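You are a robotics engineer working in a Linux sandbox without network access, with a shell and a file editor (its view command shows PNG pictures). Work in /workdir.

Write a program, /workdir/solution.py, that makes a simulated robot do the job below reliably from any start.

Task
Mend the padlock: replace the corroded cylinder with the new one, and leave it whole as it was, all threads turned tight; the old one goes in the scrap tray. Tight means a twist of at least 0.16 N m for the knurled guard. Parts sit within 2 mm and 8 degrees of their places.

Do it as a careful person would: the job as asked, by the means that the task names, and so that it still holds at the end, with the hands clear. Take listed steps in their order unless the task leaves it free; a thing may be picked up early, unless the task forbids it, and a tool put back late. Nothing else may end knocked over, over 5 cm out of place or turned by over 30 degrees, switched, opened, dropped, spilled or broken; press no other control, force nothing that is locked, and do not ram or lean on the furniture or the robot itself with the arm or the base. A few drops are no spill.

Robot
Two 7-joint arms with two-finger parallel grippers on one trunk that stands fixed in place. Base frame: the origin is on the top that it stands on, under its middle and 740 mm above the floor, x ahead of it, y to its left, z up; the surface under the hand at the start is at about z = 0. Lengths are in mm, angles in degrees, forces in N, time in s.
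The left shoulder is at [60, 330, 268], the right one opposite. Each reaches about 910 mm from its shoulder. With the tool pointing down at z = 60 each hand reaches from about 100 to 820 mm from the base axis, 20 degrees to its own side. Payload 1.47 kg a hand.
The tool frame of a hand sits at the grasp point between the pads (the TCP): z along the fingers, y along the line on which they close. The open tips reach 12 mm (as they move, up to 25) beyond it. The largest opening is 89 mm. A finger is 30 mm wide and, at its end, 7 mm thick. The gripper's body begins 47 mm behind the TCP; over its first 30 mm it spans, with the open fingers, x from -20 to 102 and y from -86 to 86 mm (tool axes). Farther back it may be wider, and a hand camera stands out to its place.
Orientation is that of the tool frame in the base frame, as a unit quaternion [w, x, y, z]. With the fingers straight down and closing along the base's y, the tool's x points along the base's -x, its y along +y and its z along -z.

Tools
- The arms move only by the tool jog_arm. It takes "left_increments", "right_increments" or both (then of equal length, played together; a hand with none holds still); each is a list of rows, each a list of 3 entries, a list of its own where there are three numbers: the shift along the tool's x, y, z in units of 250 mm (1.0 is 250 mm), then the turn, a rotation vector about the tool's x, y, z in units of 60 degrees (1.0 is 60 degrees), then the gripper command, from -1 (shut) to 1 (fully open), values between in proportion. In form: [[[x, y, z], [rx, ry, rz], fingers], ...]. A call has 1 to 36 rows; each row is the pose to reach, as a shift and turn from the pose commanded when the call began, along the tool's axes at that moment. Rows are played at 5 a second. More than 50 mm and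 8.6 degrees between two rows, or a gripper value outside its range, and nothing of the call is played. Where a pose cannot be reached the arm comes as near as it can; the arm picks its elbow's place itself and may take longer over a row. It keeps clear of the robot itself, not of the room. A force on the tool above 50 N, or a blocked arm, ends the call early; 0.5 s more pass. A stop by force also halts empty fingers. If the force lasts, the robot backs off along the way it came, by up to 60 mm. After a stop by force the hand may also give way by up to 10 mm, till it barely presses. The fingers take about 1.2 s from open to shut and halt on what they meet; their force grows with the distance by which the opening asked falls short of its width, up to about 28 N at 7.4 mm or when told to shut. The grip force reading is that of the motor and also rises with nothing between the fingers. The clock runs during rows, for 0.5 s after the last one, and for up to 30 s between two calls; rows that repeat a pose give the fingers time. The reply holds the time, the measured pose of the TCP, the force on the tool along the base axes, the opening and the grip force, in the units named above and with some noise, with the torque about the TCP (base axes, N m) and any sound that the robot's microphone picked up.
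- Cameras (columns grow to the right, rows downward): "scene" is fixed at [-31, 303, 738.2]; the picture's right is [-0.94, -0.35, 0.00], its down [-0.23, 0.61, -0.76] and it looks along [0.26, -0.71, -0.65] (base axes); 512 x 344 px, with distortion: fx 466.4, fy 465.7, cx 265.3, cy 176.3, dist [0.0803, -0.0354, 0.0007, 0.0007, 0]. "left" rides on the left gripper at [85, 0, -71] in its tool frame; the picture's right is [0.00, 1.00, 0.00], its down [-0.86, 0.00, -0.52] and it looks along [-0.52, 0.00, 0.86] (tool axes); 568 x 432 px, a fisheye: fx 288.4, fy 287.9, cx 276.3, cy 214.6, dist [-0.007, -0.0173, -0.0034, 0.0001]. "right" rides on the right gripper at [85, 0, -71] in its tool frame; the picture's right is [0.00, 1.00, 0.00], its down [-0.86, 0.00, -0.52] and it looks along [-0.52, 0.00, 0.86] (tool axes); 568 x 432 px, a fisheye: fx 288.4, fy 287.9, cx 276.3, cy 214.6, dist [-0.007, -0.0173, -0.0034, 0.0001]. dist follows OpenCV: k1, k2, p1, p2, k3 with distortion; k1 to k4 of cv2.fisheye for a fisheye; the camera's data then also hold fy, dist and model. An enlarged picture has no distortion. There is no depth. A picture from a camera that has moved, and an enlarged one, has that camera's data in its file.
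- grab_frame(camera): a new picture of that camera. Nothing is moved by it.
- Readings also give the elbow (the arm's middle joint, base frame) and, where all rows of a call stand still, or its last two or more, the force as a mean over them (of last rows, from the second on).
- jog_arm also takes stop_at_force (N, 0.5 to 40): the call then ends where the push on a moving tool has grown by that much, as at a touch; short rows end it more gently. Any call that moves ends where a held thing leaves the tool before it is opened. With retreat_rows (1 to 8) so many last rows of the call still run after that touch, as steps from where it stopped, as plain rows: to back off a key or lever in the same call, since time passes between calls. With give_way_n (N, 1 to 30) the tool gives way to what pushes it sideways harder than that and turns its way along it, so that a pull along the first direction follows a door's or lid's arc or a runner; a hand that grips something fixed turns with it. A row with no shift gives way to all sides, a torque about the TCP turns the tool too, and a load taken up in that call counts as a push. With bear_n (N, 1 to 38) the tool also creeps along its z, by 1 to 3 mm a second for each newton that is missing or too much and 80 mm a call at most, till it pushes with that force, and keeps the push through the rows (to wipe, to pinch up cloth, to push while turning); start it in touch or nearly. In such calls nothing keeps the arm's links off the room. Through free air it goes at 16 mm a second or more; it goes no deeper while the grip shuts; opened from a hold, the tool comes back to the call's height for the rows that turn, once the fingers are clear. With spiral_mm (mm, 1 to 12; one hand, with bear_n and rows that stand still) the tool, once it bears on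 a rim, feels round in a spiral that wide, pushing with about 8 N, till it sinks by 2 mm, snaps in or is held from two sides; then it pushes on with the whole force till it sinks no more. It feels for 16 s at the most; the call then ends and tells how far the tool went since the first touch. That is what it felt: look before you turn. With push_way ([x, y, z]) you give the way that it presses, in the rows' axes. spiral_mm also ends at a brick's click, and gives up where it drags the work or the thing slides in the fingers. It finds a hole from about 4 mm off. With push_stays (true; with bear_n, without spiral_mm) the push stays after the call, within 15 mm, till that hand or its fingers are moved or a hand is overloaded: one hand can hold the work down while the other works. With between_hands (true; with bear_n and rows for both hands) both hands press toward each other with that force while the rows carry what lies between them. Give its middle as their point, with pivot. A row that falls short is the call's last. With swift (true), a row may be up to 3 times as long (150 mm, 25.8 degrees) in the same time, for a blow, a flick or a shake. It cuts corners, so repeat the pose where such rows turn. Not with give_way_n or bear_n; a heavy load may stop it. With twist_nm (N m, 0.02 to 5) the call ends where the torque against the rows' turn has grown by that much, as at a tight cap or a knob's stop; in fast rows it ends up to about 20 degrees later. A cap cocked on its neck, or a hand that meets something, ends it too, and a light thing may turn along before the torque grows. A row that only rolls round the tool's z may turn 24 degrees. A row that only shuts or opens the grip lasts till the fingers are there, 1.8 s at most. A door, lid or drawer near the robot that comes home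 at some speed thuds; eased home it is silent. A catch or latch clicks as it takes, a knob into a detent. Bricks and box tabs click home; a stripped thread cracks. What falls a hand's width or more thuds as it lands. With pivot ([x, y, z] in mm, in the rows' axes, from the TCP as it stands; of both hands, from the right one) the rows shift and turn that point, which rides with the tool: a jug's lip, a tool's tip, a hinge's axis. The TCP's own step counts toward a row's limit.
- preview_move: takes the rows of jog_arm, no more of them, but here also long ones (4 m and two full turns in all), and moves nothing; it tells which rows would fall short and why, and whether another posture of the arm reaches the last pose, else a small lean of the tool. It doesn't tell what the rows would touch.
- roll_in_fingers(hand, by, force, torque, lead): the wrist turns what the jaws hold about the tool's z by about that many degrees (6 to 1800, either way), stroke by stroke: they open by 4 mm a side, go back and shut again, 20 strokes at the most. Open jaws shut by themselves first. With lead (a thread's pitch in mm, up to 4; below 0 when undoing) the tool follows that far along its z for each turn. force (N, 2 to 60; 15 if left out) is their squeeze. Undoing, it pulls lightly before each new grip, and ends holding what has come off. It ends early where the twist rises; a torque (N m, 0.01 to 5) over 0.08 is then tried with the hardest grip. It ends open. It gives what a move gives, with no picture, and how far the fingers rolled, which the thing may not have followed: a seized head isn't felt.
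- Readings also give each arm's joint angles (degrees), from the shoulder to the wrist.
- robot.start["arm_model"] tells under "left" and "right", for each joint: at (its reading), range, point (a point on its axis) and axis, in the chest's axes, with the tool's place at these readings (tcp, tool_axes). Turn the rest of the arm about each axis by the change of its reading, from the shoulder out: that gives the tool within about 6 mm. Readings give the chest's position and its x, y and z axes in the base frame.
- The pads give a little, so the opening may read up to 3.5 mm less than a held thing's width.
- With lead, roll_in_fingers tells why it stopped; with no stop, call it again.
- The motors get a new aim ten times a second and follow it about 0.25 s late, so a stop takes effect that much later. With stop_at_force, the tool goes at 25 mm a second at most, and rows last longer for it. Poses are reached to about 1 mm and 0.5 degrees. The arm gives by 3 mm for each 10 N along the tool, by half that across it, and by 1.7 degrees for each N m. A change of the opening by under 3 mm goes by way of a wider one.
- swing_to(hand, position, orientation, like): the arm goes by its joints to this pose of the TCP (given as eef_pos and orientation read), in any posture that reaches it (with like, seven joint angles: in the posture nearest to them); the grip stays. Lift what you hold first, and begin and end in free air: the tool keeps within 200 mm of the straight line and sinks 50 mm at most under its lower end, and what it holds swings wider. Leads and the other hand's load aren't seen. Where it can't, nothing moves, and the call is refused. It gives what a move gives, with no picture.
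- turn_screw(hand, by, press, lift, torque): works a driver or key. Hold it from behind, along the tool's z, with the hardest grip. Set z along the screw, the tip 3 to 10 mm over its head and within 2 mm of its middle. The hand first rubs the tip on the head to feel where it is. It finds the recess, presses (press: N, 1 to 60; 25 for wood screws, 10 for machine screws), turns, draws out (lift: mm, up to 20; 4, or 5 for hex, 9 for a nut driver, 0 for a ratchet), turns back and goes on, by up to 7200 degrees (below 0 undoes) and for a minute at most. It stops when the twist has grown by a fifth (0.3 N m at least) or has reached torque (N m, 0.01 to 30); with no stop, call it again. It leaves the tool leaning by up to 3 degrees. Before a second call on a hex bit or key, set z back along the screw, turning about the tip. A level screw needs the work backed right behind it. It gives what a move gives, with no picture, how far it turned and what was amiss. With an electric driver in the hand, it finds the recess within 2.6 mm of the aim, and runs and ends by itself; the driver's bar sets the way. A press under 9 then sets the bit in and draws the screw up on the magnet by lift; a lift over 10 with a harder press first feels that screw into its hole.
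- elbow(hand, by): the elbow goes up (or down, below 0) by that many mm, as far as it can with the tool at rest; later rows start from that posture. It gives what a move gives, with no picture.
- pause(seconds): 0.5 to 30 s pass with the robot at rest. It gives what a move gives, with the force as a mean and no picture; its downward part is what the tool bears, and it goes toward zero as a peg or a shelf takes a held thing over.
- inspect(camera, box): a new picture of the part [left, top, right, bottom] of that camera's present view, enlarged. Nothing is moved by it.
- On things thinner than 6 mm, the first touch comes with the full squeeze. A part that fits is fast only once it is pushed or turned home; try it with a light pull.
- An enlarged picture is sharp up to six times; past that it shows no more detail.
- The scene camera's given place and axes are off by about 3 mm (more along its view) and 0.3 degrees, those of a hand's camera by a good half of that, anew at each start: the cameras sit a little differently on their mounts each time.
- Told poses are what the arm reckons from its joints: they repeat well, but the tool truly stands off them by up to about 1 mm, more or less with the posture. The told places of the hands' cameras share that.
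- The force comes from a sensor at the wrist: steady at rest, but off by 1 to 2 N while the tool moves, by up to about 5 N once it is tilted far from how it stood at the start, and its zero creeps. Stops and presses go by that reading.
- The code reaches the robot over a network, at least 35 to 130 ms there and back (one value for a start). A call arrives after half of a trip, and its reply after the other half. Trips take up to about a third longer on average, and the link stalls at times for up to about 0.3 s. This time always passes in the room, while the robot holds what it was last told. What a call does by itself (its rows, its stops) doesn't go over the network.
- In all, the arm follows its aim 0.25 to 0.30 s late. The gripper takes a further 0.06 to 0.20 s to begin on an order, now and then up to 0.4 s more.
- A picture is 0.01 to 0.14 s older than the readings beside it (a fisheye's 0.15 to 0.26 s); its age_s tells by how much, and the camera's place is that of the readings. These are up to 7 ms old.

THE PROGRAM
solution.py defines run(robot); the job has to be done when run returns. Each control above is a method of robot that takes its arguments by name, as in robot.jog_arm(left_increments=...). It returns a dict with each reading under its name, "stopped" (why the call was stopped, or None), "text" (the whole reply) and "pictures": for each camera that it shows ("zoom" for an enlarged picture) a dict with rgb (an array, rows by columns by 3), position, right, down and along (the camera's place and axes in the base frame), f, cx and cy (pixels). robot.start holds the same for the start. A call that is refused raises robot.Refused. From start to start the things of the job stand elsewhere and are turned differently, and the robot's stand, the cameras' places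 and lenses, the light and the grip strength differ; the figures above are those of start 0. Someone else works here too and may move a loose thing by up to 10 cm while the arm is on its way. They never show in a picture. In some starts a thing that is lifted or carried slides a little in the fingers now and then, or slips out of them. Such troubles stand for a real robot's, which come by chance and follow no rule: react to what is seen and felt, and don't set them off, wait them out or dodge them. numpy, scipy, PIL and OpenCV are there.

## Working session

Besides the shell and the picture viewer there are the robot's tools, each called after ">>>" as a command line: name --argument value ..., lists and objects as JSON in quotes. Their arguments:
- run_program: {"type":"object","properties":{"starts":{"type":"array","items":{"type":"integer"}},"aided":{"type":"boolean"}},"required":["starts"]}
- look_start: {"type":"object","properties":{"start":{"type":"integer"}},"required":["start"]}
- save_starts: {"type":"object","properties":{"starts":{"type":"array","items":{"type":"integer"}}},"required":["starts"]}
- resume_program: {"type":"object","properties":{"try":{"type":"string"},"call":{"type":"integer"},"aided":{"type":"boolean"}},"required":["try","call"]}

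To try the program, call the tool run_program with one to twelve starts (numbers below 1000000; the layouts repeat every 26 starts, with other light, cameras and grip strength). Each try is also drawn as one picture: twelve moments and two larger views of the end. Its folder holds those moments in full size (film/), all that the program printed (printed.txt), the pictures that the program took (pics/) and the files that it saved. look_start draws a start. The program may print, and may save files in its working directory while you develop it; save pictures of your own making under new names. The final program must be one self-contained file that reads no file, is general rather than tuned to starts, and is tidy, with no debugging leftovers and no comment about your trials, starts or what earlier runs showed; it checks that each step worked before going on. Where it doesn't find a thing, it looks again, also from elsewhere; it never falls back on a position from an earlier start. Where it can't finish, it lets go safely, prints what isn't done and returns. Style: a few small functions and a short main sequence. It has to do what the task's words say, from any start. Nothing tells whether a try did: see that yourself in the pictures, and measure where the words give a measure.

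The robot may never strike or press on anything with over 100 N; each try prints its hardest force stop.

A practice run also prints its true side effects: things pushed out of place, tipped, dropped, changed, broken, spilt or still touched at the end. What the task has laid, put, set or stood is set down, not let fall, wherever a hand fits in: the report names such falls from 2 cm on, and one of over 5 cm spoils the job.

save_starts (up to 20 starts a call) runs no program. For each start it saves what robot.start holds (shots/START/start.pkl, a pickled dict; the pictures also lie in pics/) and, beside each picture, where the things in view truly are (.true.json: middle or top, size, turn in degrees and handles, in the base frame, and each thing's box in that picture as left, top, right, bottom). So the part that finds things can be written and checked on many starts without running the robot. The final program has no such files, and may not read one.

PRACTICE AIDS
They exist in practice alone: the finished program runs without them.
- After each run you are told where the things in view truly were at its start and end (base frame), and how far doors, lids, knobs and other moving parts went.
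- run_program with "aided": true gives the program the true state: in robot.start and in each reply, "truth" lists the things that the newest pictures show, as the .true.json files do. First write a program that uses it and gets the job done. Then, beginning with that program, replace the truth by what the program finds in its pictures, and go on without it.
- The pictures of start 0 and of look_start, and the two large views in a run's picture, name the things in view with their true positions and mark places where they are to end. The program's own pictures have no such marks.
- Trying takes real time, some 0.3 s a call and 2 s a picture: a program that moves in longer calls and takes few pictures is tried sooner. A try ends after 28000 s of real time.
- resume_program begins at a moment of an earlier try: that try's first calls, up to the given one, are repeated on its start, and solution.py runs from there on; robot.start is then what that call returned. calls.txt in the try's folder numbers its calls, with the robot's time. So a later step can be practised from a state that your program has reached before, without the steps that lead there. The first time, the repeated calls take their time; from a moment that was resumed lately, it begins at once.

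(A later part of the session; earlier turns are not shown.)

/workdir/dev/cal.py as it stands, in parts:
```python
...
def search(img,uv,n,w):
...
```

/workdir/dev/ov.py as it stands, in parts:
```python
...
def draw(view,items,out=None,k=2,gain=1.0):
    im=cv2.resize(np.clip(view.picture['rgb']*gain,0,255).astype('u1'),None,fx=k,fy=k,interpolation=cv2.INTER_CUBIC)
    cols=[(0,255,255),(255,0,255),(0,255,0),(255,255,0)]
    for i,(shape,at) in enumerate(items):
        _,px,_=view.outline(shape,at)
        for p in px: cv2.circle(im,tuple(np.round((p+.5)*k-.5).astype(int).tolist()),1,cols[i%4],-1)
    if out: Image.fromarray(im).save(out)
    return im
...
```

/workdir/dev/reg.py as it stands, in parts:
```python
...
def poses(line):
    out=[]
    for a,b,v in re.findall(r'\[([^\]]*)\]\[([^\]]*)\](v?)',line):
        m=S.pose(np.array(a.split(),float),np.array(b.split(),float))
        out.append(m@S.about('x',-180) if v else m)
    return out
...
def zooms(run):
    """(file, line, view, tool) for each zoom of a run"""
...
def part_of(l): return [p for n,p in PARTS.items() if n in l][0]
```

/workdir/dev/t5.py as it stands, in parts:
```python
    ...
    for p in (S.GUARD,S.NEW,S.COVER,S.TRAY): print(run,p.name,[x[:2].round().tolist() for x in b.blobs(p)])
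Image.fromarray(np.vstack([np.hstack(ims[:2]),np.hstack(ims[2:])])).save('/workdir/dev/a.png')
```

>>> run_program --starts '[11,1,2,4,7,10,13,14,15,16,17,24]'

```text
start 11: the program ran to its end; ended at 758 s after 500 calls; force stops 0; side effects: none; picture: runs/020_start11/film.png
truly, at the start (base frame, mm): new cylinder middle [108.0, -243.0, 17.0], turned 16.0 degrees; knurled guard middle [198.0, -260.0, 112.0], turned -90.0 degrees; weather cover middle [198.0, -260.0, 109.0], turned -90.0 degrees; corroded cylinder middle [198.0, -260.0, 103.0], turned -90.0 degrees; scrap top [254.0, -433.0, 4.0], turned -114.0 degrees; leaflet middle [468.0, -286.0, 133.0], turned -78.0 degrees; scrap tray middle [254.0, -433.0, 15.0], turned -114.0 degrees; knurled nut middle [253.0, 105.0, 5.0], turned -90.0 degrees; padlock body middle [198.0, -260.0, 58.0], turned -90.0 degrees; steel collar middle [248.0, 185.0, 4.0], turned -90.0 degrees; leaflet middle [447.0, 300.0, 133.0], turned -90.0 degrees; number dial middle [158.0, 120.0, 4.0], turned 10.0 degrees
truly, at the end (base frame, mm): new cylinder middle [198.0, -260.0, 103.0], turned -92.0 degrees; knurled guard middle [198.0, -260.0, 112.0], turned -92.0 degrees; weather cover middle [198.0, -260.0, 109.0], turned -90.0 degrees; corroded cylinder middle [255.0, -433.0, 21.0], turned -117.0 degrees; scrap top [254.0, -433.0, 4.0], turned -114.0 degrees; padlock body middle [198.0, -260.0, 58.0], turned -91.0 degrees; leaflet middle [468.0, -286.0, 133.0], turned -78.0 degrees; scrap tray middle [254.0, -433.0, 15.0], turned -114.0 degrees; leaflet middle [447.0, 300.0, 133.0], turned -90.0 degrees; knurled nut middle [253.0, 105.0, 5.0], turned -90.0 degrees; steel collar middle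 [248.0, 185.0, 4.0], turned -90.0 degrees
The padlock is mended.

start 1: the program ran to its end; ended at 777 s after 514 calls; force stops 0; side effects: none; picture: runs/020_start1/film.png
truly, at the start (base frame, mm): new cylinder middle [282.0, -289.0, 17.0], turned 122.0 degrees; knurled guard middle [198.0, -360.0, 112.0], turned -90.0 degrees; weather cover middle [198.0, -360.0, 109.0], turned -90.0 degrees; corroded cylinder middle [198.0, -360.0, 103.0], turned -90.0 degrees; scrap top [147.0, -499.0, 4.0], turned -130.0 degrees; leaflet middle [420.0, -251.0, 133.0], turned -94.0 degrees; knurled nut middle [253.0, 5.0, 5.0], turned -90.0 degrees; scrap tray middle [147.0, -499.0, 15.0], turned -130.0 degrees; leaflet middle [447.0, 200.0, 133.0], turned -90.0 degrees; steel collar middle [248.0, 85.0, 4.0], turned -90.0 degrees; number dial middle [158.0, 20.0, 4.0], turned 10.0 degrees; number dial middle [158.0, 95.0, 4.0], turned 175.0 degrees
truly, at the end (base frame, mm): new cylinder middle [198.0, -360.0, 103.0], turned -91.0 degrees; knurled guard middle [198.0, -360.0, 112.0], turned -37.0 degrees; weather cover middle [198.0, -360.0, 109.0], turned -90.0 degrees; corroded cylinder middle [147.0, -498.0, 21.0], turned -153.0 degrees; scrap top [147.0, -499.0, 4.0], turned -130.0 degrees; padlock body middle [198.0, -360.0, 58.0], turned -91.0 degrees; leaflet middle [420.0, -251.0, 133.0], turned -94.0 degrees; leaflet middle [447.0, 200.0, 133.0], turned -90.0 degrees; scrap tray middle [147.0, -499.0, 15.0], turned -130.0 degrees; steel collar middle [248.0, 85.0, 4.0], turned -90.0 degrees; knurled nut middle [253.0, 5.0, 5.0], turned -90.0 degrees; dial lock body middle [248.0, 377.0, 58.0], turned -90.0 degrees
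The padlock is mended.

start 2: the program ran to its end; ended at 741 s after 510 calls; force stops 0; side effects: none; picture: runs/020_start2/film.png
truly, at the start (base frame, mm): new cylinder middle [57.0, -208.0, 17.0], turned -29.0 degrees; knurled guard middle [198.0, -360.0, 112.0], turned -90.0 degrees; weather cover middle [198.0, -360.0, 109.0], turned -90.0 degrees; corroded cylinder middle [198.0, -360.0, 103.0], turned -90.0 degrees; scrap top [177.0, -533.0, 4.0], turned -78.0 degrees; knurled nut middle [253.0, 5.0, 5.0], turned -90.0 degrees; scrap tray middle [177.0, -533.0, 15.0], turned -78.0 degrees; leaflet middle [447.0, 200.0, 133.0], turned -90.0 degrees; steel collar middle [248.0, 85.0, 4.0], turned -90.0 degrees; number dial middle [158.0, 20.0, 4.0], turned 10.0 degrees; number dial middle [158.0, 95.0, 4.0], turned 175.0 degrees; number dial middle [83.0, 10.0, 4.0], turned 80.0 degrees
truly, at the end (base frame, mm): new cylinder middle [198.0, -360.0, 103.0], turned -91.0 degrees; knurled guard middle [198.0, -360.0, 112.0], turned -55.0 degrees; weather cover middle [198.0, -360.0, 109.0], turned -91.0 degrees; corroded cylinder middle [177.0, -533.0, 21.0], turned -104.0 degrees; scrap top [177.0, -533.0, 4.0], turned -78.0 degrees; padlock body middle [198.0, -360.0, 58.0], turned -91.0 degrees; leaflet middle [476.0, -360.0, 133.0], turned -89.0 degrees; leaflet middle [447.0, 200.0, 133.0], turned -90.0 degrees; scrap tray middle [177.0, -533.0, 15.0], turned -78.0 degrees; steel collar middle [248.0, 85.0, 4.0], turned -90.0 degrees; knurled nut middle [253.0, 5.0, 5.0], turned -90.0 degrees; dial lock body middle [248.0, 377.0, 58.0], turned -90.0 degrees
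The padlock is mended.

start 4: the program ran to its end; ended at 762 s after 559 calls; force stops 0; side effects: none; picture: runs/020_start4/film.png
truly, at the start (base frame, mm): new cylinder middle [150.0, -71.0, 17.0], turned -16.0 degrees; knurled guard middle [198.0, -260.0, 112.0], turned -90.0 degrees; weather cover middle [198.0, -260.0, 109.0], turned -90.0 degrees; corroded cylinder middle [198.0, -260.0, 103.0], turned -90.0 degrees; scrap top [310.0, -261.0, 4.0], turned 94.0 degrees; leaflet middle [503.0, -296.0, 133.0], turned -85.0 degrees; knurled nut middle [253.0, 105.0, 5.0], turned -90.0 degrees; leaflet middle [447.0, 300.0, 133.0], turned -90.0 degrees; scrap tray middle [310.0, -261.0, 15.0], turned 94.0 degrees; padlock body middle [198.0, -260.0, 58.0], turned -90.0 degrees
truly, at the end (base frame, mm): new cylinder middle [198.0, -260.0, 103.0], turned -90.0 degrees; knurled guard middle [198.0, -260.0, 112.0], turned -53.0 degrees; weather cover middle [198.0, -260.0, 109.0], turned -91.0 degrees; corroded cylinder middle [311.0, -259.0, 21.0], turned -74.0 degrees; scrap top [310.0, -261.0, 4.0], turned 94.0 degrees; padlock body middle [198.0, -260.0, 58.0], turned -91.0 degrees; scrap tray middle [310.0, -261.0, 15.0], turned 94.0 degrees; leaflet middle [503.0, -296.0, 133.0], turned -85.0 degrees; leaflet middle [447.0, 300.0, 133.0], turned -90.0 degrees; knurled nut middle [253.0, 105.0, 5.0], turned -90.0 degrees; steel collar middle [248.0, 185.0, 4.0], turned -90.0 degrees
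Trouble: the weather cover is not where it was expected.
The padlock is mended.

start 7: the program ran to its end; ended at 722 s after 490 calls; force stops 0; side effects: none; picture: runs/020_start7/film.png
truly, at the start (base frame, mm): new cylinder middle [161.0, -261.0, 17.0], turned -104.0 degrees; knurled guard middle [198.0, -360.0, 112.0], turned -90.0 degrees; weather cover middle [198.0, -360.0, 109.0], turned -90.0 degrees; scrap top [242.0, -552.0, 4.0], turned -96.0 degrees; leaflet middle [447.0, 200.0, 133.0], turned -90.0 degrees; leaflet middle [421.0, -262.0, 133.0], turned -85.0 degrees; knurled nut middle [253.0, 5.0, 5.0], turned -90.0 degrees; steel collar middle [248.0, 85.0, 4.0], turned -90.0 degrees; scrap tray middle [242.0, -552.0, 15.0], turned -96.0 degrees; number dial middle [158.0, 20.0, 4.0], turned 10.0 degrees; number dial middle [158.0, 95.0, 4.0], turned 175.0 degrees
truly, at the end (base frame, mm): new cylinder middle [198.0, -360.0, 103.0], turned -90.0 degrees; knurled guard middle [198.0, -360.0, 112.0], turned -39.0 degrees; weather cover middle [198.0, -360.0, 109.0], turned -91.0 degrees; corroded cylinder middle [242.0, -554.0, 21.0], turned 174.0 degrees; scrap top [242.0, -552.0, 4.0], turned -96.0 degrees; padlock body middle [198.0, -360.0, 58.0], turned -91.0 degrees; leaflet middle [421.0, -262.0, 133.0], turned -85.0 degrees; leaflet middle [447.0, 200.0, 133.0], turned -90.0 degrees; scrap tray middle [242.0, -552.0, 15.0], turned -96.0 degrees; steel collar middle [248.0, 85.0, 4.0], turned -90.0 degrees; knurled nut middle [253.0, 5.0, 5.0], turned -90.0 degrees; dial lock body middle [248.0, 377.0, 58.0], turned -90.0 degrees
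The padlock is mended.

start 10: the program ran to its end; ended at 754 s after 501 calls; force stops 0; side effects: none; picture: runs/020_start10/film.png
truly, at the start (base frame, mm): new cylinder middle [86.0, -199.0, 17.0], turned 83.0 degrees; knurled guard middle [198.0, -260.0, 112.0], turned -90.0 degrees; weather cover middle [198.0, -260.0, 109.0], turned -90.0 degrees; corroded cylinder middle [198.0, -260.0, 103.0], turned -90.0 degrees; scrap top [217.0, -464.0, 4.0], turned -102.0 degrees; leaflet middle [430.0, -167.0, 133.0], turned -82.0 degrees; padlock body middle [198.0, -260.0, 58.0], turned -90.0 degrees; scrap tray middle [217.0, -464.0, 15.0], turned -102.0 degrees; knurled nut middle [253.0, 105.0, 5.0], turned -90.0 degrees; steel collar middle [248.0, 185.0, 4.0], turned -90.0 degrees; number dial middle [158.0, 120.0, 4.0], turned 10.0 degrees
truly, at the end (base frame, mm): new cylinder middle [198.0, -260.0, 103.0], turned -89.0 degrees; knurled guard middle [198.0, -260.0, 112.0], turned -115.0 degrees; weather cover middle [198.0, -260.0, 109.0], turned -90.0 degrees; corroded cylinder middle [218.0, -466.0, 21.0], turned -130.0 degrees; scrap top [217.0, -464.0, 4.0], turned -102.0 degrees; padlock body middle [198.0, -260.0, 58.0], turned -91.0 degrees; leaflet middle [430.0, -167.0, 133.0], turned -82.0 degrees; scrap tray middle [217.0, -464.0, 15.0], turned -102.0 degrees; leaflet middle [447.0, 300.0, 133.0], turned -90.0 degrees; knurled nut middle [253.0, 105.0, 5.0], turned -90.0 degrees; steel collar middle [248.0, 185.0, 4.0], turned -90.0 degrees
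The padlock is mended.

start 13: the program ran to its end; ended at 997 s after 679 calls; force stops 0; side effects: none; picture: runs/020_start13/film.png
truly, at the start (base frame, mm): new cylinder middle [214.0, -385.0, 17.0], turned 29.0 degrees; knurled guard middle [198.0, -260.0, 112.0], turned -90.0 degrees; weather cover middle [198.0, -260.0, 109.0], turned -90.0 degrees; corroded cylinder middle [198.0, -260.0, 103.0], turned -90.0 degrees; scrap top [105.0, -142.0, 4.0], turned -126.0 degrees; leaflet middle [471.0, -286.0, 133.0], turned -77.0 degrees; padlock body middle [198.0, -260.0, 58.0], turned -90.0 degrees; knurled nut middle [253.0, 105.0, 5.0], turned -90.0 degrees; scrap tray middle [105.0, -142.0, 15.0], turned -126.0 degrees; steel collar middle [248.0, 185.0, 4.0], turned -90.0 degrees; number dial middle [158.0, 120.0, 4.0], turned 10.0 degrees; leaflet middle [447.0, 300.0, 133.0], turned -90.0 degrees
truly, at the end (base frame, mm): new cylinder middle [198.0, -260.0, 103.0], turned -90.0 degrees; knurled guard middle [198.0, -260.0, 112.0], turned -57.0 degrees; weather cover middle [198.0, -260.0, 109.0], turned -91.0 degrees; corroded cylinder middle [106.0, -141.0, 21.0], turned 32.0 degrees; scrap top [105.0, -142.0, 4.0], turned -126.0 degrees; padlock body middle [198.0, -260.0, 58.0], turned -91.0 degrees; leaflet middle [471.0, -286.0, 133.0], turned -77.0 degrees; leaflet middle [447.0, 300.0, 133.0], turned -90.0 degrees; scrap tray middle [105.0, -142.0, 15.0], turned -126.0 degrees; knurled nut middle [253.0, 105.0, 5.0], turned -90.0 degrees; steel collar middle [248.0, 185.0, 4.0], turned -90.0 degrees
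Trouble: the knurled guard slipped out of the fingers.
Trouble: the knurled guard has tipped in the fingers.
The padlock is mended.

start 14: the program ran to its end; ended at 780 s after 534 calls; force stops 0; side effects: none; picture: runs/020_start14/film.png
truly, at the start (base frame, mm): new cylinder middle [131.0, -181.0, 17.0], turned -105.0 degrees; weather cover middle [198.0, -410.0, 109.0], turned -90.0 degrees; corroded cylinder middle [198.0, -410.0, 103.0], turned -90.0 degrees; scrap top [111.0, -573.0, 4.0], turned -101.0 degrees; leaflet middle [447.0, 150.0, 133.0], turned -90.0 degrees; knurled nut middle [253.0, -45.0, 5.0], turned -90.0 degrees; steel collar middle [248.0, 35.0, 4.0], turned -90.0 degrees; scrap tray middle [111.0, -573.0, 15.0], turned -101.0 degrees; number dial middle [158.0, -30.0, 4.0], turned 10.0 degrees; number dial middle [158.0, 45.0, 4.0], turned 175.0 degrees
truly, at the end (base frame, mm): new cylinder middle [198.0, -410.0, 103.0], turned -90.0 degrees; knurled guard middle [198.0, -410.0, 112.0], turned -56.0 degrees; weather cover middle [198.0, -410.0, 109.0], turned -89.0 degrees; corroded cylinder middle [112.0, -574.0, 21.0], turned -123.0 degrees; scrap top [111.0, -573.0, 4.0], turned -101.0 degrees; padlock body middle [198.0, -410.0, 58.0], turned -90.0 degrees; leaflet middle [429.0, -412.0, 133.0], turned -96.0 degrees; leaflet middle [447.0, 150.0, 133.0], turned -90.0 degrees; dial lock body middle [248.0, 327.0, 58.0], turned -90.0 degrees; scrap tray middle [111.0, -573.0, 15.0], turned -101.0 degrees; knurled nut middle [253.0, -45.0, 5.0], turned -90.0 degrees; steel collar middle [248.0, 35.0, 4.0], turned -90.0 degrees
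The padlock is mended.

start 15: the program ran to its end; ended at 603 s after 466 calls; force stops 0; side effects: none; picture: runs/020_start15/film.png
truly, at the start (base frame, mm): new cylinder middle [145.0, -204.0, 17.0], turned 101.0 degrees; knurled guard middle [198.0, -360.0, 112.0], turned -90.0 degrees; weather cover middle [198.0, -360.0, 109.0], turned -90.0 degrees; corroded cylinder middle [198.0, -360.0, 103.0], turned -90.0 degrees; scrap top [199.0, -533.0, 4.0], turned -57.0 degrees; knurled nut middle [253.0, 5.0, 5.0], turned -90.0 degrees; leaflet middle [447.0, 200.0, 133.0], turned -90.0 degrees; steel collar middle [248.0, 85.0, 4.0], turned -90.0 degrees; scrap tray middle [199.0, -533.0, 15.0], turned -57.0 degrees; leaflet middle [417.0, -359.0, 133.0], turned -87.0 degrees; number dial middle [158.0, 20.0, 4.0], turned 10.0 degrees; number dial middle [158.0, 95.0, 4.0], turned 175.0 degrees; padlock body middle [198.0, -360.0, 58.0], turned -90.0 degrees; number dial middle [83.0, 10.0, 4.0], turned 80.0 degrees
truly, at the end (base frame, mm): new cylinder middle [209.0, -278.0, 7.0], turned -126.0 degrees; knurled guard middle [300.0, -84.0, 12.0], turned -48.0 degrees; weather cover middle [36.0, -565.0, 17.0], turned 174.0 degrees; corroded cylinder middle [200.0, -534.0, 21.0], turned -145.0 degrees; scrap top [199.0, -533.0, 4.0], turned -57.0 degrees; padlock body middle [198.0, -360.0, 58.0], turned -89.0 degrees; leaflet middle [417.0, -359.0, 133.0], turned -87.0 degrees; leaflet middle [447.0, 200.0, 133.0], turned -90.0 degrees; scrap tray middle [199.0, -533.0, 15.0], turned -57.0 degrees; steel collar middle [248.0, 85.0, 4.0], turned -90.0 degrees; knurled nut middle [253.0, 5.0, 5.0], turned -90.0 degrees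; dial lock body middle [248.0, 377.0, 58.0], turned -90.0 degrees
Trouble: the new cylinder slipped out of the fingers.
Trouble: there is no pose that the arm can reach.
Trouble: there is no pose that the arm can reach.
Trouble: there is no pose that the arm can reach.
Trouble: there is no pose that the arm can reach.
Trouble: there is no pose that the arm can reach.
Trouble: there is no pose that the arm can reach.
Trouble: there is no pose that the arm can reach.
Not done: put the new cylinder in; screw the guard on; tighten the guard; put the cover on

start 16: the program ran to its end; ended at 680 s after 449 calls; force stops 0; side effects: none; picture: runs/020_start16/film.png
truly, at the start (base frame, mm): new cylinder middle [289.0, -358.0, 17.0], turned -104.0 degrees; weather cover middle [198.0, -360.0, 109.0], turned -90.0 degrees; scrap top [106.0, -480.0, 4.0], turned -113.0 degrees; leaflet middle [447.0, 200.0, 133.0], turned -90.0 degrees; leaflet middle [459.0, -302.0, 133.0], turned -99.0 degrees; knurled nut middle [253.0, 5.0, 5.0], turned -90.0 degrees; steel collar middle [248.0, 85.0, 4.0], turned -90.0 degrees; scrap tray middle [106.0, -480.0, 15.0], turned -113.0 degrees
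truly, at the end (base frame, mm): new cylinder middle [198.0, -361.0, 103.0], turned -90.0 degrees; knurled guard middle [198.0, -360.0, 112.0], turned -106.0 degrees; weather cover middle [198.0, -360.0, 109.0], turned -90.0 degrees; corroded cylinder middle [104.0, -480.0, 21.0], turned 156.0 degrees; scrap top [106.0, -480.0, 4.0], turned -113.0 degrees; padlock body middle [198.0, -360.0, 58.0], turned -90.0 degrees; leaflet middle [459.0, -302.0, 133.0], turned -99.0 degrees; leaflet middle [447.0, 200.0, 133.0], turned -90.0 degrees; scrap tray middle [106.0, -480.0, 15.0], turned -113.0 degrees; steel collar middle [248.0, 85.0, 4.0], turned -90.0 degrees; knurled nut middle [253.0, 5.0, 5.0], turned -90.0 degrees; dial lock body middle [248.0, 377.0, 58.0], turned -90.0 degrees
The padlock is mended.

start 17: the program ran to its end; ended at 733 s after 493 calls; force stops 0; side effects: none; picture: runs/020_start17/film.png
truly, at the start (base frame, mm): new cylinder middle [225.0, -284.0, 17.0], turned 136.0 degrees; weather cover middle [198.0, -360.0, 109.0], turned -90.0 degrees; scrap top [126.0, -489.0, 4.0], turned -115.0 degrees; leaflet middle [447.0, 200.0, 133.0], turned -90.0 degrees; leaflet middle [415.0, -277.0, 133.0], turned -85.0 degrees; knurled nut middle [253.0, 5.0, 5.0], turned -90.0 degrees; scrap tray middle [126.0, -489.0, 15.0], turned -115.0 degrees; steel collar middle [248.0, 85.0, 4.0], turned -90.0 degrees
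truly, at the end (base frame, mm): new cylinder middle [198.0, -360.0, 103.0], turned -91.0 degrees; knurled guard middle [198.0, -360.0, 112.0], turned -46.0 degrees; weather cover middle [198.0, -360.0, 109.0], turned -91.0 degrees; corroded cylinder middle [116.0, -511.0, 21.0], turned 154.0 degrees; scrap top [126.0, -489.0, 4.0], turned -115.0 degrees; padlock body middle [198.0, -360.0, 58.0], turned -91.0 degrees; leaflet middle [415.0, -277.0, 133.0], turned -85.0 degrees; leaflet middle [447.0, 200.0, 133.0], turned -90.0 degrees; scrap tray middle [126.0, -489.0, 15.0], turned -115.0 degrees; steel collar middle [248.0, 85.0, 4.0], turned -90.0 degrees; knurled nut middle [253.0, 5.0, 5.0], turned -90.0 degrees; dial lock body middle [248.0, 377.0, 58.0], turned -90.0 degrees
The padlock is mended.

start 24: the program ran to its end; ended at 741 s after 506 calls; force stops 0; side effects: none; picture: runs/020_start24/film.png
truly, at the start (base frame, mm): new cylinder middle [159.0, -235.0, 17.0], turned -28.0 degrees; weather cover middle [198.0, -410.0, 109.0], turned -90.0 degrees; corroded cylinder middle [198.0, -410.0, 103.0], turned -90.0 degrees; scrap top [213.0, -611.0, 4.0], turned -99.0 degrees; leaflet middle [447.0, 150.0, 133.0], turned -90.0 degrees; knurled nut middle [253.0, -45.0, 5.0], turned -90.0 degrees; steel collar middle [248.0, 35.0, 4.0], turned -90.0 degrees; leaflet middle [435.0, -326.0, 133.0], turned -100.0 degrees; number dial middle [158.0, -30.0, 4.0], turned 10.0 degrees; scrap tray middle [213.0, -611.0, 15.0], turned -99.0 degrees; number dial middle [158.0, 45.0, 4.0], turned 175.0 degrees
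truly, at the end (base frame, mm): new cylinder middle [198.0, -410.0, 103.0], turned -91.0 degrees; knurled guard middle [198.0, -410.0, 112.0], turned -78.0 degrees; weather cover middle [198.0, -410.0, 109.0], turned -90.0 degrees; corroded cylinder middle [212.0, -614.0, 21.0], turned 164.0 degrees; scrap top [213.0, -612.0, 4.0], turned -99.0 degrees; padlock body middle [198.0, -410.0, 58.0], turned -91.0 degrees; leaflet middle [435.0, -326.0, 133.0], turned -100.0 degrees; leaflet middle [447.0, 150.0, 133.0], turned -90.0 degrees; dial lock body middle [248.0, 327.0, 58.0], turned -90.0 degrees; scrap tray middle [213.0, -612.0, 15.0], turned -99.0 degrees; knurled nut middle [253.0, -45.0, 5.0], turned -90.0 degrees; steel collar middle [248.0, 35.0, 4.0], turned -90.0 degrees
The padlock is mended.
```

```bash
cd /workdir; grep -v "stroke\| pull " runs/020_start15/log.txt | cut -c1-170 | sed -n '22,75p'; echo; grep -v "stroke\| pull " runs/020_start13/log.txt | cut -c1-170 | sed -n '8,90p'
```

```text
284 see scrap tray [ 199.  -533.2   15.7][  0.    0.  122.8] 0.87 426 flipped 0.18 267
285 hold corroded cylinder [-0.   0.1 31.8][ 0.4 -0.3 89.4]v change [0.  0.1 0.1][-0.1  0.1  0.1] 0.79 20.0
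291 hold corroded cylinder [-0.1  0.1 31.9][ 0.4 -0.3 89.3]v change [-0.  -0.  -0.1][0.  0.  0.1] 0.83 20.0
291 set down corroded cylinder [ 199.9 -534.2   21.3][   0.2   -0.  -145.1] True 0.3
294 see scrap tray [ 199.3 -533.2   15.5][ -0.1   0.1 122.7] 0.93 465 flipped 0.27 286
296 see corroded cylinder [ 199.8 -534.2   21.2][   0.3    0.1 -144.6] 0.85 137 flipped 0.93 101
308 option 2 0 [ 204.  -522.8  280. ][ -0.    0.  -53.2]v [240.6 -53.2 280.    0.   -0. ] 306.88 True
314 see new cylinder [ 199.2 -534.    17.3][   0.1   -0.1 -142.9] 0.88 137 flipped 0.93 102
314 wrong colour
314 option 2 0 [ 173.9 -165.6  280. ][-0.  -0.  55.3]v [200.   55.3 280.    0.   -0. ] 287.15 True
322 see new cylinder [ 144.3 -204.6   16.9][  0.    0.1 100.6] 0.91 137 flipped 0.96 101
324 option 106 12.5 [ 148.6 -201.7   36.2][-4.3 14.6 32.9]v [155.9  55.4  36.2 -22.3  15. ] 145.12 True
329 see new cylinder [ 144.4 -204.5   17.2][  0.    0.  101.5] 0.87 138 flipped 0.93 102
337 grasp new cylinder [ 148.8 -201.7   36.3][-4.4 14.6 33.8]v 19.7 19.8 [0.3 0.3 0.1] 27.8
339 hold new cylinder [-0.4  0.2 20. ][ -9.1  13.6 -65.9]v change [-0.3  0.3 -0.1][-0.5 -0.  -1. ] 0.82 19.7
339 option 320 -9.95 [ 232.3 -159.8   36.2][  5.9  14.7 -43.7]v [242.2  44.6  36.2 -88.6  15.5] 177.1 True
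353 hold new cylinder [-0.6  0.3 20.2][ -9.   13.8 -65.7]v change [-0.2  0.2 -0.1][-0.1 -0.2 -0.2] 0.82 19.7
358 hold new cylinder [-0.3  0.3 19.8][ -8.7  13.7 -65.4]v change [ 0.2 -0.4  0.3][ 0.3 -0.  -0.3] 0.82 19.7
358 set down new cylinder [ 228.6 -156.2   17.4][-0. -0. 22.] True 0.38
375 option 2 0 [ 231.4 -159.1  280. ][-0.  -0.  44.9]v [242.1  44.9 280.    0.   -0. ] 307.66 True
381 see new cylinder [ 228.8 -156.5   17. ][ 0.1 -0.  22.5] 0.89 138 flipped 0.91 102
383 option 182 1.08 [ 228.8 -156.5   41. ][  0.   -0.  112.5]v [242.1  45.8  41.   66.7  -0.1] 167.12 True
389 see new cylinder [ 229.2 -156.6   17.3][ 0.1 -0.  22.9] 0.91 137 flipped 0.98 101
397 grasp new cylinder [ 228.8 -156.8   41.2][  0.4  -0.1 112.8]v 20.0 19.96 [0.3 0.4 0.2] 28.4
399 hold new cylinder [-0.5  0.1 24.4][ 0.2 -0.1 89.9]v change [ 0.2 -0.4 -0.5][0.4 0.3 0. ] 0.75 20.0
404 TROUBLE the new cylinder slipped out of the fingers
418 option 2 0 [ 249.2 -265.1  280. ][-0.  -0.  18.9]v [200.   18.9 280.    0.   -0. ] 287.15 True
423 see new cylinder [ 209.5 -278.3    6.5][-27.6  96.8 -78.9] 0.77 140 flipped 0.96 104
423 option 4 6.83 [ 258.2 -313.4  136.5][ -0.    0.  -35.8]v [198.9   4.8 136.5 -40.6  -0. ] 168.64 True
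429 see new cylinder [ 208.3 -277.8    6.4][  70.4  -89.5 -109.4] 0.99 103 flipped 0.73 139
431 option 1 37.86 [ 194.3 -267.7   28.5][135.2 -44.   78.1] [148.   24.9  28.5 -60.9 -60. ] 153.25 False
431 TROUBLE there is no pose that the arm can reach
447 option 2 0 [ 249.1 -265.   280. ][-0. -0. 19.]v [200.  19. 280.   0.  -0.] 287.15 True
452 see new cylinder [ 210.9 -276.    10. ][105.4 -36.2 105.4] 0.4 139 flipped 0.8 103
452 option 4 7.0 [ 259.4 -311.4  140.1][ -0.    0.  -35.7]v [200.2   5.3 140.1 -41.   -0. ] 172.06 True
457 see new cylinder [ 210.4 -276.    10.1][-28.3 -86.7 -28.2] 0.83 99 flipped 0.6 135
459 option 1 34.46 [ 196.4 -265.8   28.5][135.2 -44.   78. ] [150.8  25.2  28.5 -61.3 -60. ] 154.4 False
459 TROUBLE there is no pose that the arm can reach
475 option 2 0 [ 249.4 -265.7  280. ][-0.  -0.  18.7]v [200.   18.7 280.    0.   -0. ] 287.15 True
480 see new cylinder [ 209.3 -278.6    6.5][-27.6  96.8 -79. ] 0.74 140 flipped 0.97 104
480 option 4 6.83 [ 258.  -313.7  136.6][ -0.    0.  -35.9]v [198.6   4.7 136.6 -40.6  -0. ] 168.53 True
485 see new cylinder [ 208.8 -277.7    6.4][  70.4  -89.4 -109.3] 1.0 103 flipped 0.74 139
486 option 1 37.59 [ 194.7 -267.6   28.5][135.2 -43.9  78.1] [148.5  24.9  28.5 -60.9 -60. ] 153.12 False
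486 TROUBLE there is no pose that the arm can reach
503 option 2 0 [ 249.6 -266.2  280. ][-0.  -0.  18.6]v [200.   18.6 280.    0.   -0. ] 287.15 True
508 see new cylinder [ 209.  -278.7    6.5][-27.8  96.7 -78.8] 0.79 140 flipped 0.99 104
508 option 4 6.83 [ 257.6 -313.9  136.5][ -0.    0.  -35.8]v [198.3   4.7 136.5 -40.5  -0. ] 168.23 True
513 see new cylinder [ 208.5 -278.     6.5][  70.3  -89.5 -109.4] 0.99 103 flipped 0.73 139
514 option 1 38.07 [ 194.5 -267.9   28.5][135.2 -44.1  78. ] [148.1  24.8  28.5 -60.9 -60. ] 153.19 False
514 TROUBLE there is no pose that the arm can reach
531 option 2 0 [ 249.4 -265.7  280. ][-0.  -0.  18.8]v [200.   18.8 280.    0.   -0. ] 287.15 True
536 see new cylinder [ 209.1 -278.4    6.6][-27.7  96.8 -78.9] 0.76 140 flipped 0.97 104
536 option 4 6.83 [ 257.8 -313.5  136.7][ -0.    0.  -35.8]v [198.5   4.8 136.7 -40.6  -0. ] 168.47 True
541 see new cylinder [ 208.7 -278.     6.4][  70.3  -89.5 -109.4] 0.99 103 flipped 0.73 139

84 hold weather cover [ 0.1  0.1 13.7][ 0.2  0.1 90. ]v change [-0.1  0.1 -0. ][-0.1  0.1 -0.1] 0.81 63.9
84 set down weather cover [300.6  12.1  17.2][  0.2  -0.  -34.9] True 0.17
107 see knurled guard [ 198.1 -260.4  112.3][ -0.2   0.  -90.3] 0.78 170 flipped 0.55 206
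234 hold knurled guard [-0.2  0.1 17.1][ 0.9  1.1 90.1]v change [ 0.1 -0.2  0.8][ 1.3 -0.1 -0.1] 0.86 33.9
234 option 372 -16.75 [ 252.3 -107.5   28.6][-0.6  1.2 49.1]v [294.1  49.2  28.6  -0.    1.3] 223.95 True
248 hold knurled guard [-0.2  0.2 17. ][ 0.9  1.  90.2]v change [ 0.  -0.   0.1][-0.   0.  -0.1] 0.9 33.9
254 hold knurled guard [-0.1  0.1 16.9][ 1.1  1.2 90.2]v change [-0.   0.1  0.1][ 0.2 -0.   0. ] 0.8 33.9
254 set down knurled guard [ 252.1 -107.5   12.5][  0.2  -0.2 -41. ] True 0.88
270 option 2 0 [ 105.1 -135.1  280. ][-0. -0. 77.]v [200.  77. 280.   0.  -0.] 287.15 True
277 see scrap tray [ 106.5 -141.8   15.2][-0.   0.  54.2] 0.8 565 flipped 0.23 323
284 see corroded cylinder [ 197.5 -260.7  103.2][  0.1  -0.1 -89.6] 0.71 92 flipped 0.77 56
291 grasp corroded cylinder [ 197.2 -260.6  134.7][ 0.1  0.  -0.3]v 20.1 19.96 [-0.2  0.1  0.2] 27.8
296 hold corroded cylinder [-0.4  0.1 32. ][ 0.3  0.  89.4]v change [ 0.1 -0.6 -0.6][0.2 0.3 0.3] 0.81 20.1
296 option 42 3.37 [ 106.1 -141.4   53.1][ -0.2   0.1 121.1]v [194.1  76.3  53.1  44.9   0.2] 123.15 True
304 see scrap tray [ 105.8 -141.7   15.4][-0.   0.  54.1] 0.68 464 flipped 0.16 296
305 hold corroded cylinder [ 0.   0.2 31.6][ 0.3 -0.2 89.2]v change [0.  0.4 0.5][-0.2  0.1  0.2] 0.89 20.1
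311 hold corroded cylinder [ 0.3  0.2 31.3][ 0.1 -0.1 89. ]v change [0.  0.3 0.2][-0.1 -0.1  0.2] 0.86 20.1
311 set down corroded cylinder [ 106.1 -141.4   21.8][ 0.   0.3 32. ] True 0.72
315 see scrap tray [ 105.6 -141.6   15.3][-0.   0.  54.1] 0.65 513 flipped 0.15 318
316 see corroded cylinder [ 106.  -141.5   21.2][-0.1  0.  32.1] 0.91 137 flipped 0.93 101
330 option 2 0 [ 246.9 -401.3  280. ][ -0.    0.  -20.9]v [200.  -20.9 280.    0.   -0. ] 287.15 True
334 see new cylinder [ 213.4 -386.2   16.8][ 0.1 -0.  29.8] 0.87 138 flipped 0.93 102
337 option 125 12.5 [ 216.  -390.7   36.1][  7.9  13.6 -59.8]v [167.3 -21.3  36.1 -38.9  15. ] 148.71 True
343 see new cylinder [ 213.3 -385.1   17.2][-0.   0.  29.5] 0.92 137 flipped 0.96 101
352 grasp new cylinder [ 215.2 -390.2   37.2][  7.8  13.4 -60.2]v 20.1 19.99 [-0.2 -0.4  0.6] 28.0
354 hold new cylinder [-0.5  0.3 20.9][-12.   12.  -89.2]v change [-0.3  0.5 -0.1][-0.5 -0.  -0.2] 0.83 20.1
354 option 328 -10.68 [ 299.3 -378.    37.1][ 13.3  11.2 -99.3]v [244.1 -11.3  37.1 -88.6  15.3] 178.79 True
368 hold new cylinder [-0.5  0.4 21. ][-12.1  12.1 -89.3]v change [-0.  0. -0.][-0.1 -0.   0.1] 0.81 20.1
374 hold new cylinder [-0.5  0.4 20.9][-12.2  12.1 -89.3]v change [-0.  -0.1  0. ][-0.1  0.   0. ] 0.79 20.1
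374 set down new cylinder [ 300.6 -372.4   17.3][-0.2  0.5 -9.9] True 0.23
390 option 2 0 [ 301.7 -376.4  280. ][ -0.    0.  -10.9]v [246.1 -10.9 280.    0.   -0. ] 309.89 True
395 see new cylinder [ 299.3 -373.5   16.8][-0.1  0.1 -9.5] 0.79 138 flipped 0.82 102
397 option 172 2.29 [ 299.3 -373.5   40.8][ 0.   0.1 80.5]v [243.2 -10.3  40.8  90.8   0.1] 168.7 True
405 see new cylinder [ 300.1 -373.5   16.8][-0.1 -0.  -9.4] 0.9 137 flipped 0.98 101
411 grasp new cylinder [ 300.  -373.5   40.9][-0.1  0.4 80.5]v 20.1 19.96 [-0.2 -0.4  0.5] 27.5
413 hold new cylinder [ 0.2  0.2 24. ][ 0.5  0.6 90.2]v change [0.2 0.  0.1][ 0.5  0.1 -0.2] 0.76 20.1
418 body [ 197.1 -260.6   99.6][  0.1  -0.  -89.8] 0.77 282
420 hold new cylinder [ 0.2  0.1 24.1][ 0.5  0.6 90.7]v change [-0.  -0.  -0.1][-0.   0.1 -0.6] 0.83 20.1
423 hold new cylinder [ 0.2  0.1 24.1][ 0.7  0.6 91. ]v change [0.  0.  0.1][ 0.1  0.1 -0.2] 0.81 20.1
431 mount new cylinder [-0.  -0.1  6.4] [-0.3 -0.8  0.9]
441 pressed new cylinder 0.12 [-0.3 -0.6  1. ]
446 see new cylinder [ 198.  -260.3  103.2][ -0.1  -0.1 -91. ] 0.86 92 flipped 0.82 56
459 option 2 0 [ 231.6 -134.7  280. ][-0.  -0.  48.7]v [260.   48.7 280.    0.   -0. ] 317.71 True
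466 see knurled guard [ 252.4 -108.6   11.3][-0. -0.  7.] 0.71 166 flipped 0.44 202
467 option 109 0.0 [ 252.4 -108.6   29.2][-0. -0.  7.]v [293.3  49.   29.2 -42.   -0. ] 217.36 True
473 see knurled guard [ 251.2 -107.9   11. ][ 0.  -0.2  7.8] 0.86 170 flipped 0.43 206
482 grasp knurled guard [ 250.7 -107.9   29.2][-0.2 -0.2  7.8]v 33.6 33.67 [-0.3 -0.8  0.5] 27.9
484 hold knurled guard [ 0.7  0.1 17.3][ 0.1  0.7 -0. ]v change [ 0.2 -0.1  1. ][-0.1 -0.7  0. ] 0.95 33.6
486 TROUBLE the knurled guard slipped out of the fingers
501 option 2 0 [ 274.3 -191.   280. ][-0. -0. 33.]v [255.4  33.  280.    0.   -0. ] 315.09 True
507 see knurled guard [ 271.9 -189.7   11.2][ 0.   0.  12.7] 0.66 170 flipped 0.61 206
509 option 38 0.0 [ 271.9 -189.7   29.1][ 0.   0.  -2.3]v [254.2  33.5  29.1 -35.8   0. ] 178.29 True
514 see knurled guard [ 270.5 -188.9   11.3][ 0.   0.  12.8] 0.68 170 flipped 0.69 204
514 option 30 50.01 [ 268.1 -177.5   32.1][-26.6  21.6  99.4]v [258.   36.2  32.1  65.8  30. ] 257.55 True
522 see knurled guard [ 271.1 -187.8   12.2][-0.2 -0.  -0.6] 0.7 170 flipped 0.67 208
530 grasp knurled guard [ 268.4 -176.7   32.6][-27.   21.  100.9]v 33.6 33.69 [-0.7 -0.5  0.3] 28.2
532 hold knurled guard [-1.2  0.1 24.8][ -8.1  30.6 -28.6] change [-1.9 -1.   0.7][-1.   1.4  0.2] 0.67 33.6
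532 option 236 62.02 [ 232.6 -426.9   30.8][-146.8  -25.7  -82.5] [198.  -29.3  30.8  49.2 -58.7] 126.6 False
532 option 236 62.45 [ 232.  -449.    30.8][-149.9  -18.8  -84.2] [209.2 -34.7  30.8  49.  -58.7] 129.38 False
532 option 236 63.95 [ 296.4 -392.3   30.8][-100.8  -84.7  -56.6] [244.4 -14.8  30.8  94.8 -58.7] 285.18 True
551 hold knurled guard [-1.4  0.1 24.5][ -7.5  28.5 -28.7] change [-0.  -0.  -0.4][ 1.  -1.9  0. ] 0.69 33.6
557 hold knurled guard [-1.3  0.1 24.4][ -7.5  28.4 -28.7] change [ 0.1  0.1 -0.1][ 0.1 -0.1 -0. ] 0.65 33.6
557 set down knurled guard [ 300.6 -371.6   16.1][-61.9 -88.  -97.2] True -0.73
576 option 2 0 [ 304.2 -374.3  280. ][ -0.    0.  -10.3]v [248.2 -10.3 280.    0.   -0. ] 311.0 True
581 see knurled guard [ 300.5 -372.    16.9][ 10.4 122.3 122.1] 0.76 98 flipped 0.76 98
581 option 7 8.9 [ 290.4 -431.2  146.9][ -0.    0.  -99.7]v [251.6 -23.7 146.9 -76.   -0. ] 216.1 True
586 see knurled guard [ 300.9 -370.2   16.9][  9.5 122.7 122.7] 0.62 208 flipped 0.67 172
588 option 40 17.08 [ 303.5 -353.4   33.8][-21.2  24.8  79.2]v [244.6  -5.5  33.8  86.7  30. ] 206.86 False
588 option 40 25.08 [ 303.5 -353.4   40.8][-21.2  24.8  79.2]v [244.6  -5.5  40.8  86.7  30. ] 206.89 False
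588 option 40 42.22 [ 300.9 -370.2   36.4][ -0.    0.  -98.8]v [244.2  -9.5  36.4 -89.4   0. ] 168.95 True
594 see knurled guard [ 301.1 -370.2   16.8][ 11.3 121.7 121.8] 0.49 206 flipped 0.6 170
594 option 40 17.06 [ 298.2 -387.6   33.9][ 26.1  21.9 -97.3]v [245.  -13.6  33.9 -86.3  30. ] 208.02 True
598 see knurled guard [ 301.  -371.1   17.4][ 10.6 122.1 122.1] 0.73 206 flipped 0.72 170
598 option 40 17.04 [ 304.  -354.4   34.2][-20.9  24.9  78.1]v [245.2  -5.7  34.2  85.7  30. ] 209.16 True
608 see knurled guard [ 301.8 -371.4   17.3][  9.6 122.8 122.4] 0.76 170 flipped 0.5 206
617 grasp knurled guard [ 304.9 -354.6   34.6][-21.3  24.7  79.4]v 33.6 33.67 [-0.8 -0.8  0.1] 27.9
619 hold knurled guard [-6.6  0.2 25.7][-49.4 120.4 -24. ] change [-1.3 -1.  -1.5][-5.6  6.3  0.4] 0.77 33.6
619 option 106 -10.35 [ 303.3 -291.8   32.6][ -83.8 -104.7  -40.7] [246.3   8.9  32.6  93.7 -51.8] 263.63 True
630 hold knurled guard [-7.   0.1 24.1][-47.  111.7 -26.4] change [1.2 1.  0.7][ 5.7 -7.  -0.5] 0.96 33.6
630 TROUBLE the knurled guard has tipped in the fingers
645 option 244 -11.0 [ 285.6 -382.    29.6][-135.2  -42.7  -79.2] [231.5 -13.   29.6  48.1 -60.7] 141.25 True
666 hold knurled guard [-6.3  0.  23.7][-47.1 111.6 -26.3] change [ 0.1 -0.   0.7][-0.1 -0.1 -0.1] 0.84 33.6
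672 hold knurled guard [-6.4  0.  23.6][-47.  111.6 -26.3] change [ 0.  0. -0.][0.1 0.  0. ] 0.81 33.6
```

```bash
cd /workdir && grep -v "stroke\| pull " runs/020_start13/log.txt | cut -c1-170 | sed -n '91,130p'; cat > dev/z.py <<'E'
"""usage: z.py run t0 t1 [pattern] -> montage of zooms with fits, a.png"""
from reg import *
run,t0,t1=sys.argv[1],int(sys.argv[2]),int(sys.argv[3]); pat=sys.argv[4] if len(sys.argv)>4 else ''
ims=[]
for name,l,view,t in zooms(run):
    if t0<=int(l.split()[0])<=t1 and re.search(pat,l) and 'camera' not in l:
        at=poses(l)[0]
        if ' hold ' in l: at=t@at
        shape=S.BODY if ' body ' in l else part_of(l).shape
        g=min(2.5,130/np.median(view.picture['rgb']))
        im=draw(view,[(shape,at)] if not os.environ.get('RAW') else [],k=1,gain=g)
        im=cv2.resize(im,(400,400)); cv2.putText(im,name+' '+' '.join(l.split()[:2]),(4,16),0,0.5,(255,255,255),1)
        ims.append(im)
n=4; ims+=[np.zeros((400,400,3),'u1')]*(-len(ims)%n)
Image.fromarray(np.vstack([np.hstack(ims[i:i+n]) for i in range(0,len(ims),n)])).save('/workdir/dev/a.png')
E
cd dev; RAW=1 python3 z.py 020_start13 466 735
```

```text
672 set down knurled guard [ 299.8 -371.8   11.4][  1.   -1.1 169.8] True -0.4
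691 option 2 0 [ 301.5 -374.2  280. ][ -0.    0.  -10.4]v [245.5 -10.4 280.    0.   -0. ] 309.53 True
696 see knurled guard [ 300.1 -372.8   11.3][-0.  -0.1  5.1] 0.55 170 flipped 0.32 206
696 option 10 7.06 [ 300.1 -372.8  141.3][ -0.    0.  -10.1]v [243.9 -10.1 141.3   0.   -0. ] 206.52 True
700 see knurled guard [ 299.5 -372.    10.9][-0.  -0.3 10.1] 0.65 170 flipped 0.35 206
702 option 106 0.0 [ 299.4 -372.    28.8][  0.1  -0.3 -49.9]v [243.  -10.   28.8 -40.   -0.2] 165.86 True
707 see knurled guard [ 299.4 -371.2   11.1][-0.2 -0.1 14. ] 0.71 168 flipped 0.39 204
716 grasp knurled guard [ 299.5 -371.    29. ][  0.   -0.2 -45.5]v 33.9 33.67 [-0.6 -0.8  0.3] 27.3
718 hold knurled guard [ 0.5  0.1 17.1][ -0.5   0.6 -59.6]v change [ 0.1 -0.4  0.8][-0.7 -0.4  0.1] 0.96 33.9
723 body [ 197.3 -260.6   99.8][  0.1   0.  -89.8] 0.7 208
724 hold knurled guard [ 0.5  0.1 17.1][ 0.6  0.8 90.2]v change [ 0.  0. -0.][0.2 0.  0.1] 0.89 33.9
727 hold knurled guard [ 0.6  0.1 17.1][ 0.7  0.9 90.2]v change [-0.   0.1  0. ][ 0.1 -0.  -0. ] 0.86 33.9
734 mount knurled guard [0.2 0.1 5.2] [ 0.1 -0.3 -2. ]
872 stop: stopped in row 5 (right hand): the torque grew by the amount asked; the commanded pose is now the me
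882 pressed knurled guard 0.42 [-0.7 -1.1  1.3]
888 see knurled guard [ 198.1 -260.2  112.3][ -0.3   0.1 -89.8] 0.78 170 flipped 0.56 206
916 tighten [ 198.2 -260.   129.8][-0.1 -0.  13.6]v [-0.3 -1.3  0.7] [ 0  0 10 11  9 12 11 14 14 16 19 17 19 20 23 22 25 25 28]
931 option 2 0 [ 213.  -119.8  280. ][-0. -0. 54.]v [260.  54. 280.   0.  -0.] 317.71 True
938 see weather cover [301.9  12.   17.2][ -0.1   0.  145.3] 0.99 181 flipped 0.69 227
940 option 53 0.0 [301.9  12.   30.1][-0.  -0.  55.3]v [418.9  54.7  30.1   0.6   0. ] 342.98 True
945 see weather cover [301.   12.1  17. ][ -0.1   0.  145.2] 0.9 251 flipped 0.57 343
954 grasp weather cover [300.7  12.3  30. ][-0.6 -0.1 55.3]v 63.9 64.0 [-0.6 -1.   0.7] 27.3
956 hold weather cover [-0.1  0.1 13.2][  0.1   0.5 -89.9]v change [-0.1  0.2 -0.3][-0.1  0.1 -0. ] 0.76 63.9
962 body [ 197.5 -260.   100.2][  0.   -0.  -90.8] 0.59 143
964 hold weather cover [ 0.1  0.2 13. ][ 0.6  0.1 89.8]v change [0.1 0.2 0.2][ 0.3 -0.   0.3] 0.83 63.9
967 hold weather cover [ 0.1  0.1 12.9][ 0.6  0.1 89.8]v change [-0.1  0.   0. ][-0. -0. -0.] 0.81 63.9
978 mount weather cover [0.3 0.1 2.2] [ 0.2 -1.8 -0.3]
988 pressed weather cover 0.02 [-0.8 -0.8  1.4]
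993 see weather cover [ 197.9 -260.   109.1][  0.3  -0.4 -90.8] 0.89 251 flipped 0.55 343
```

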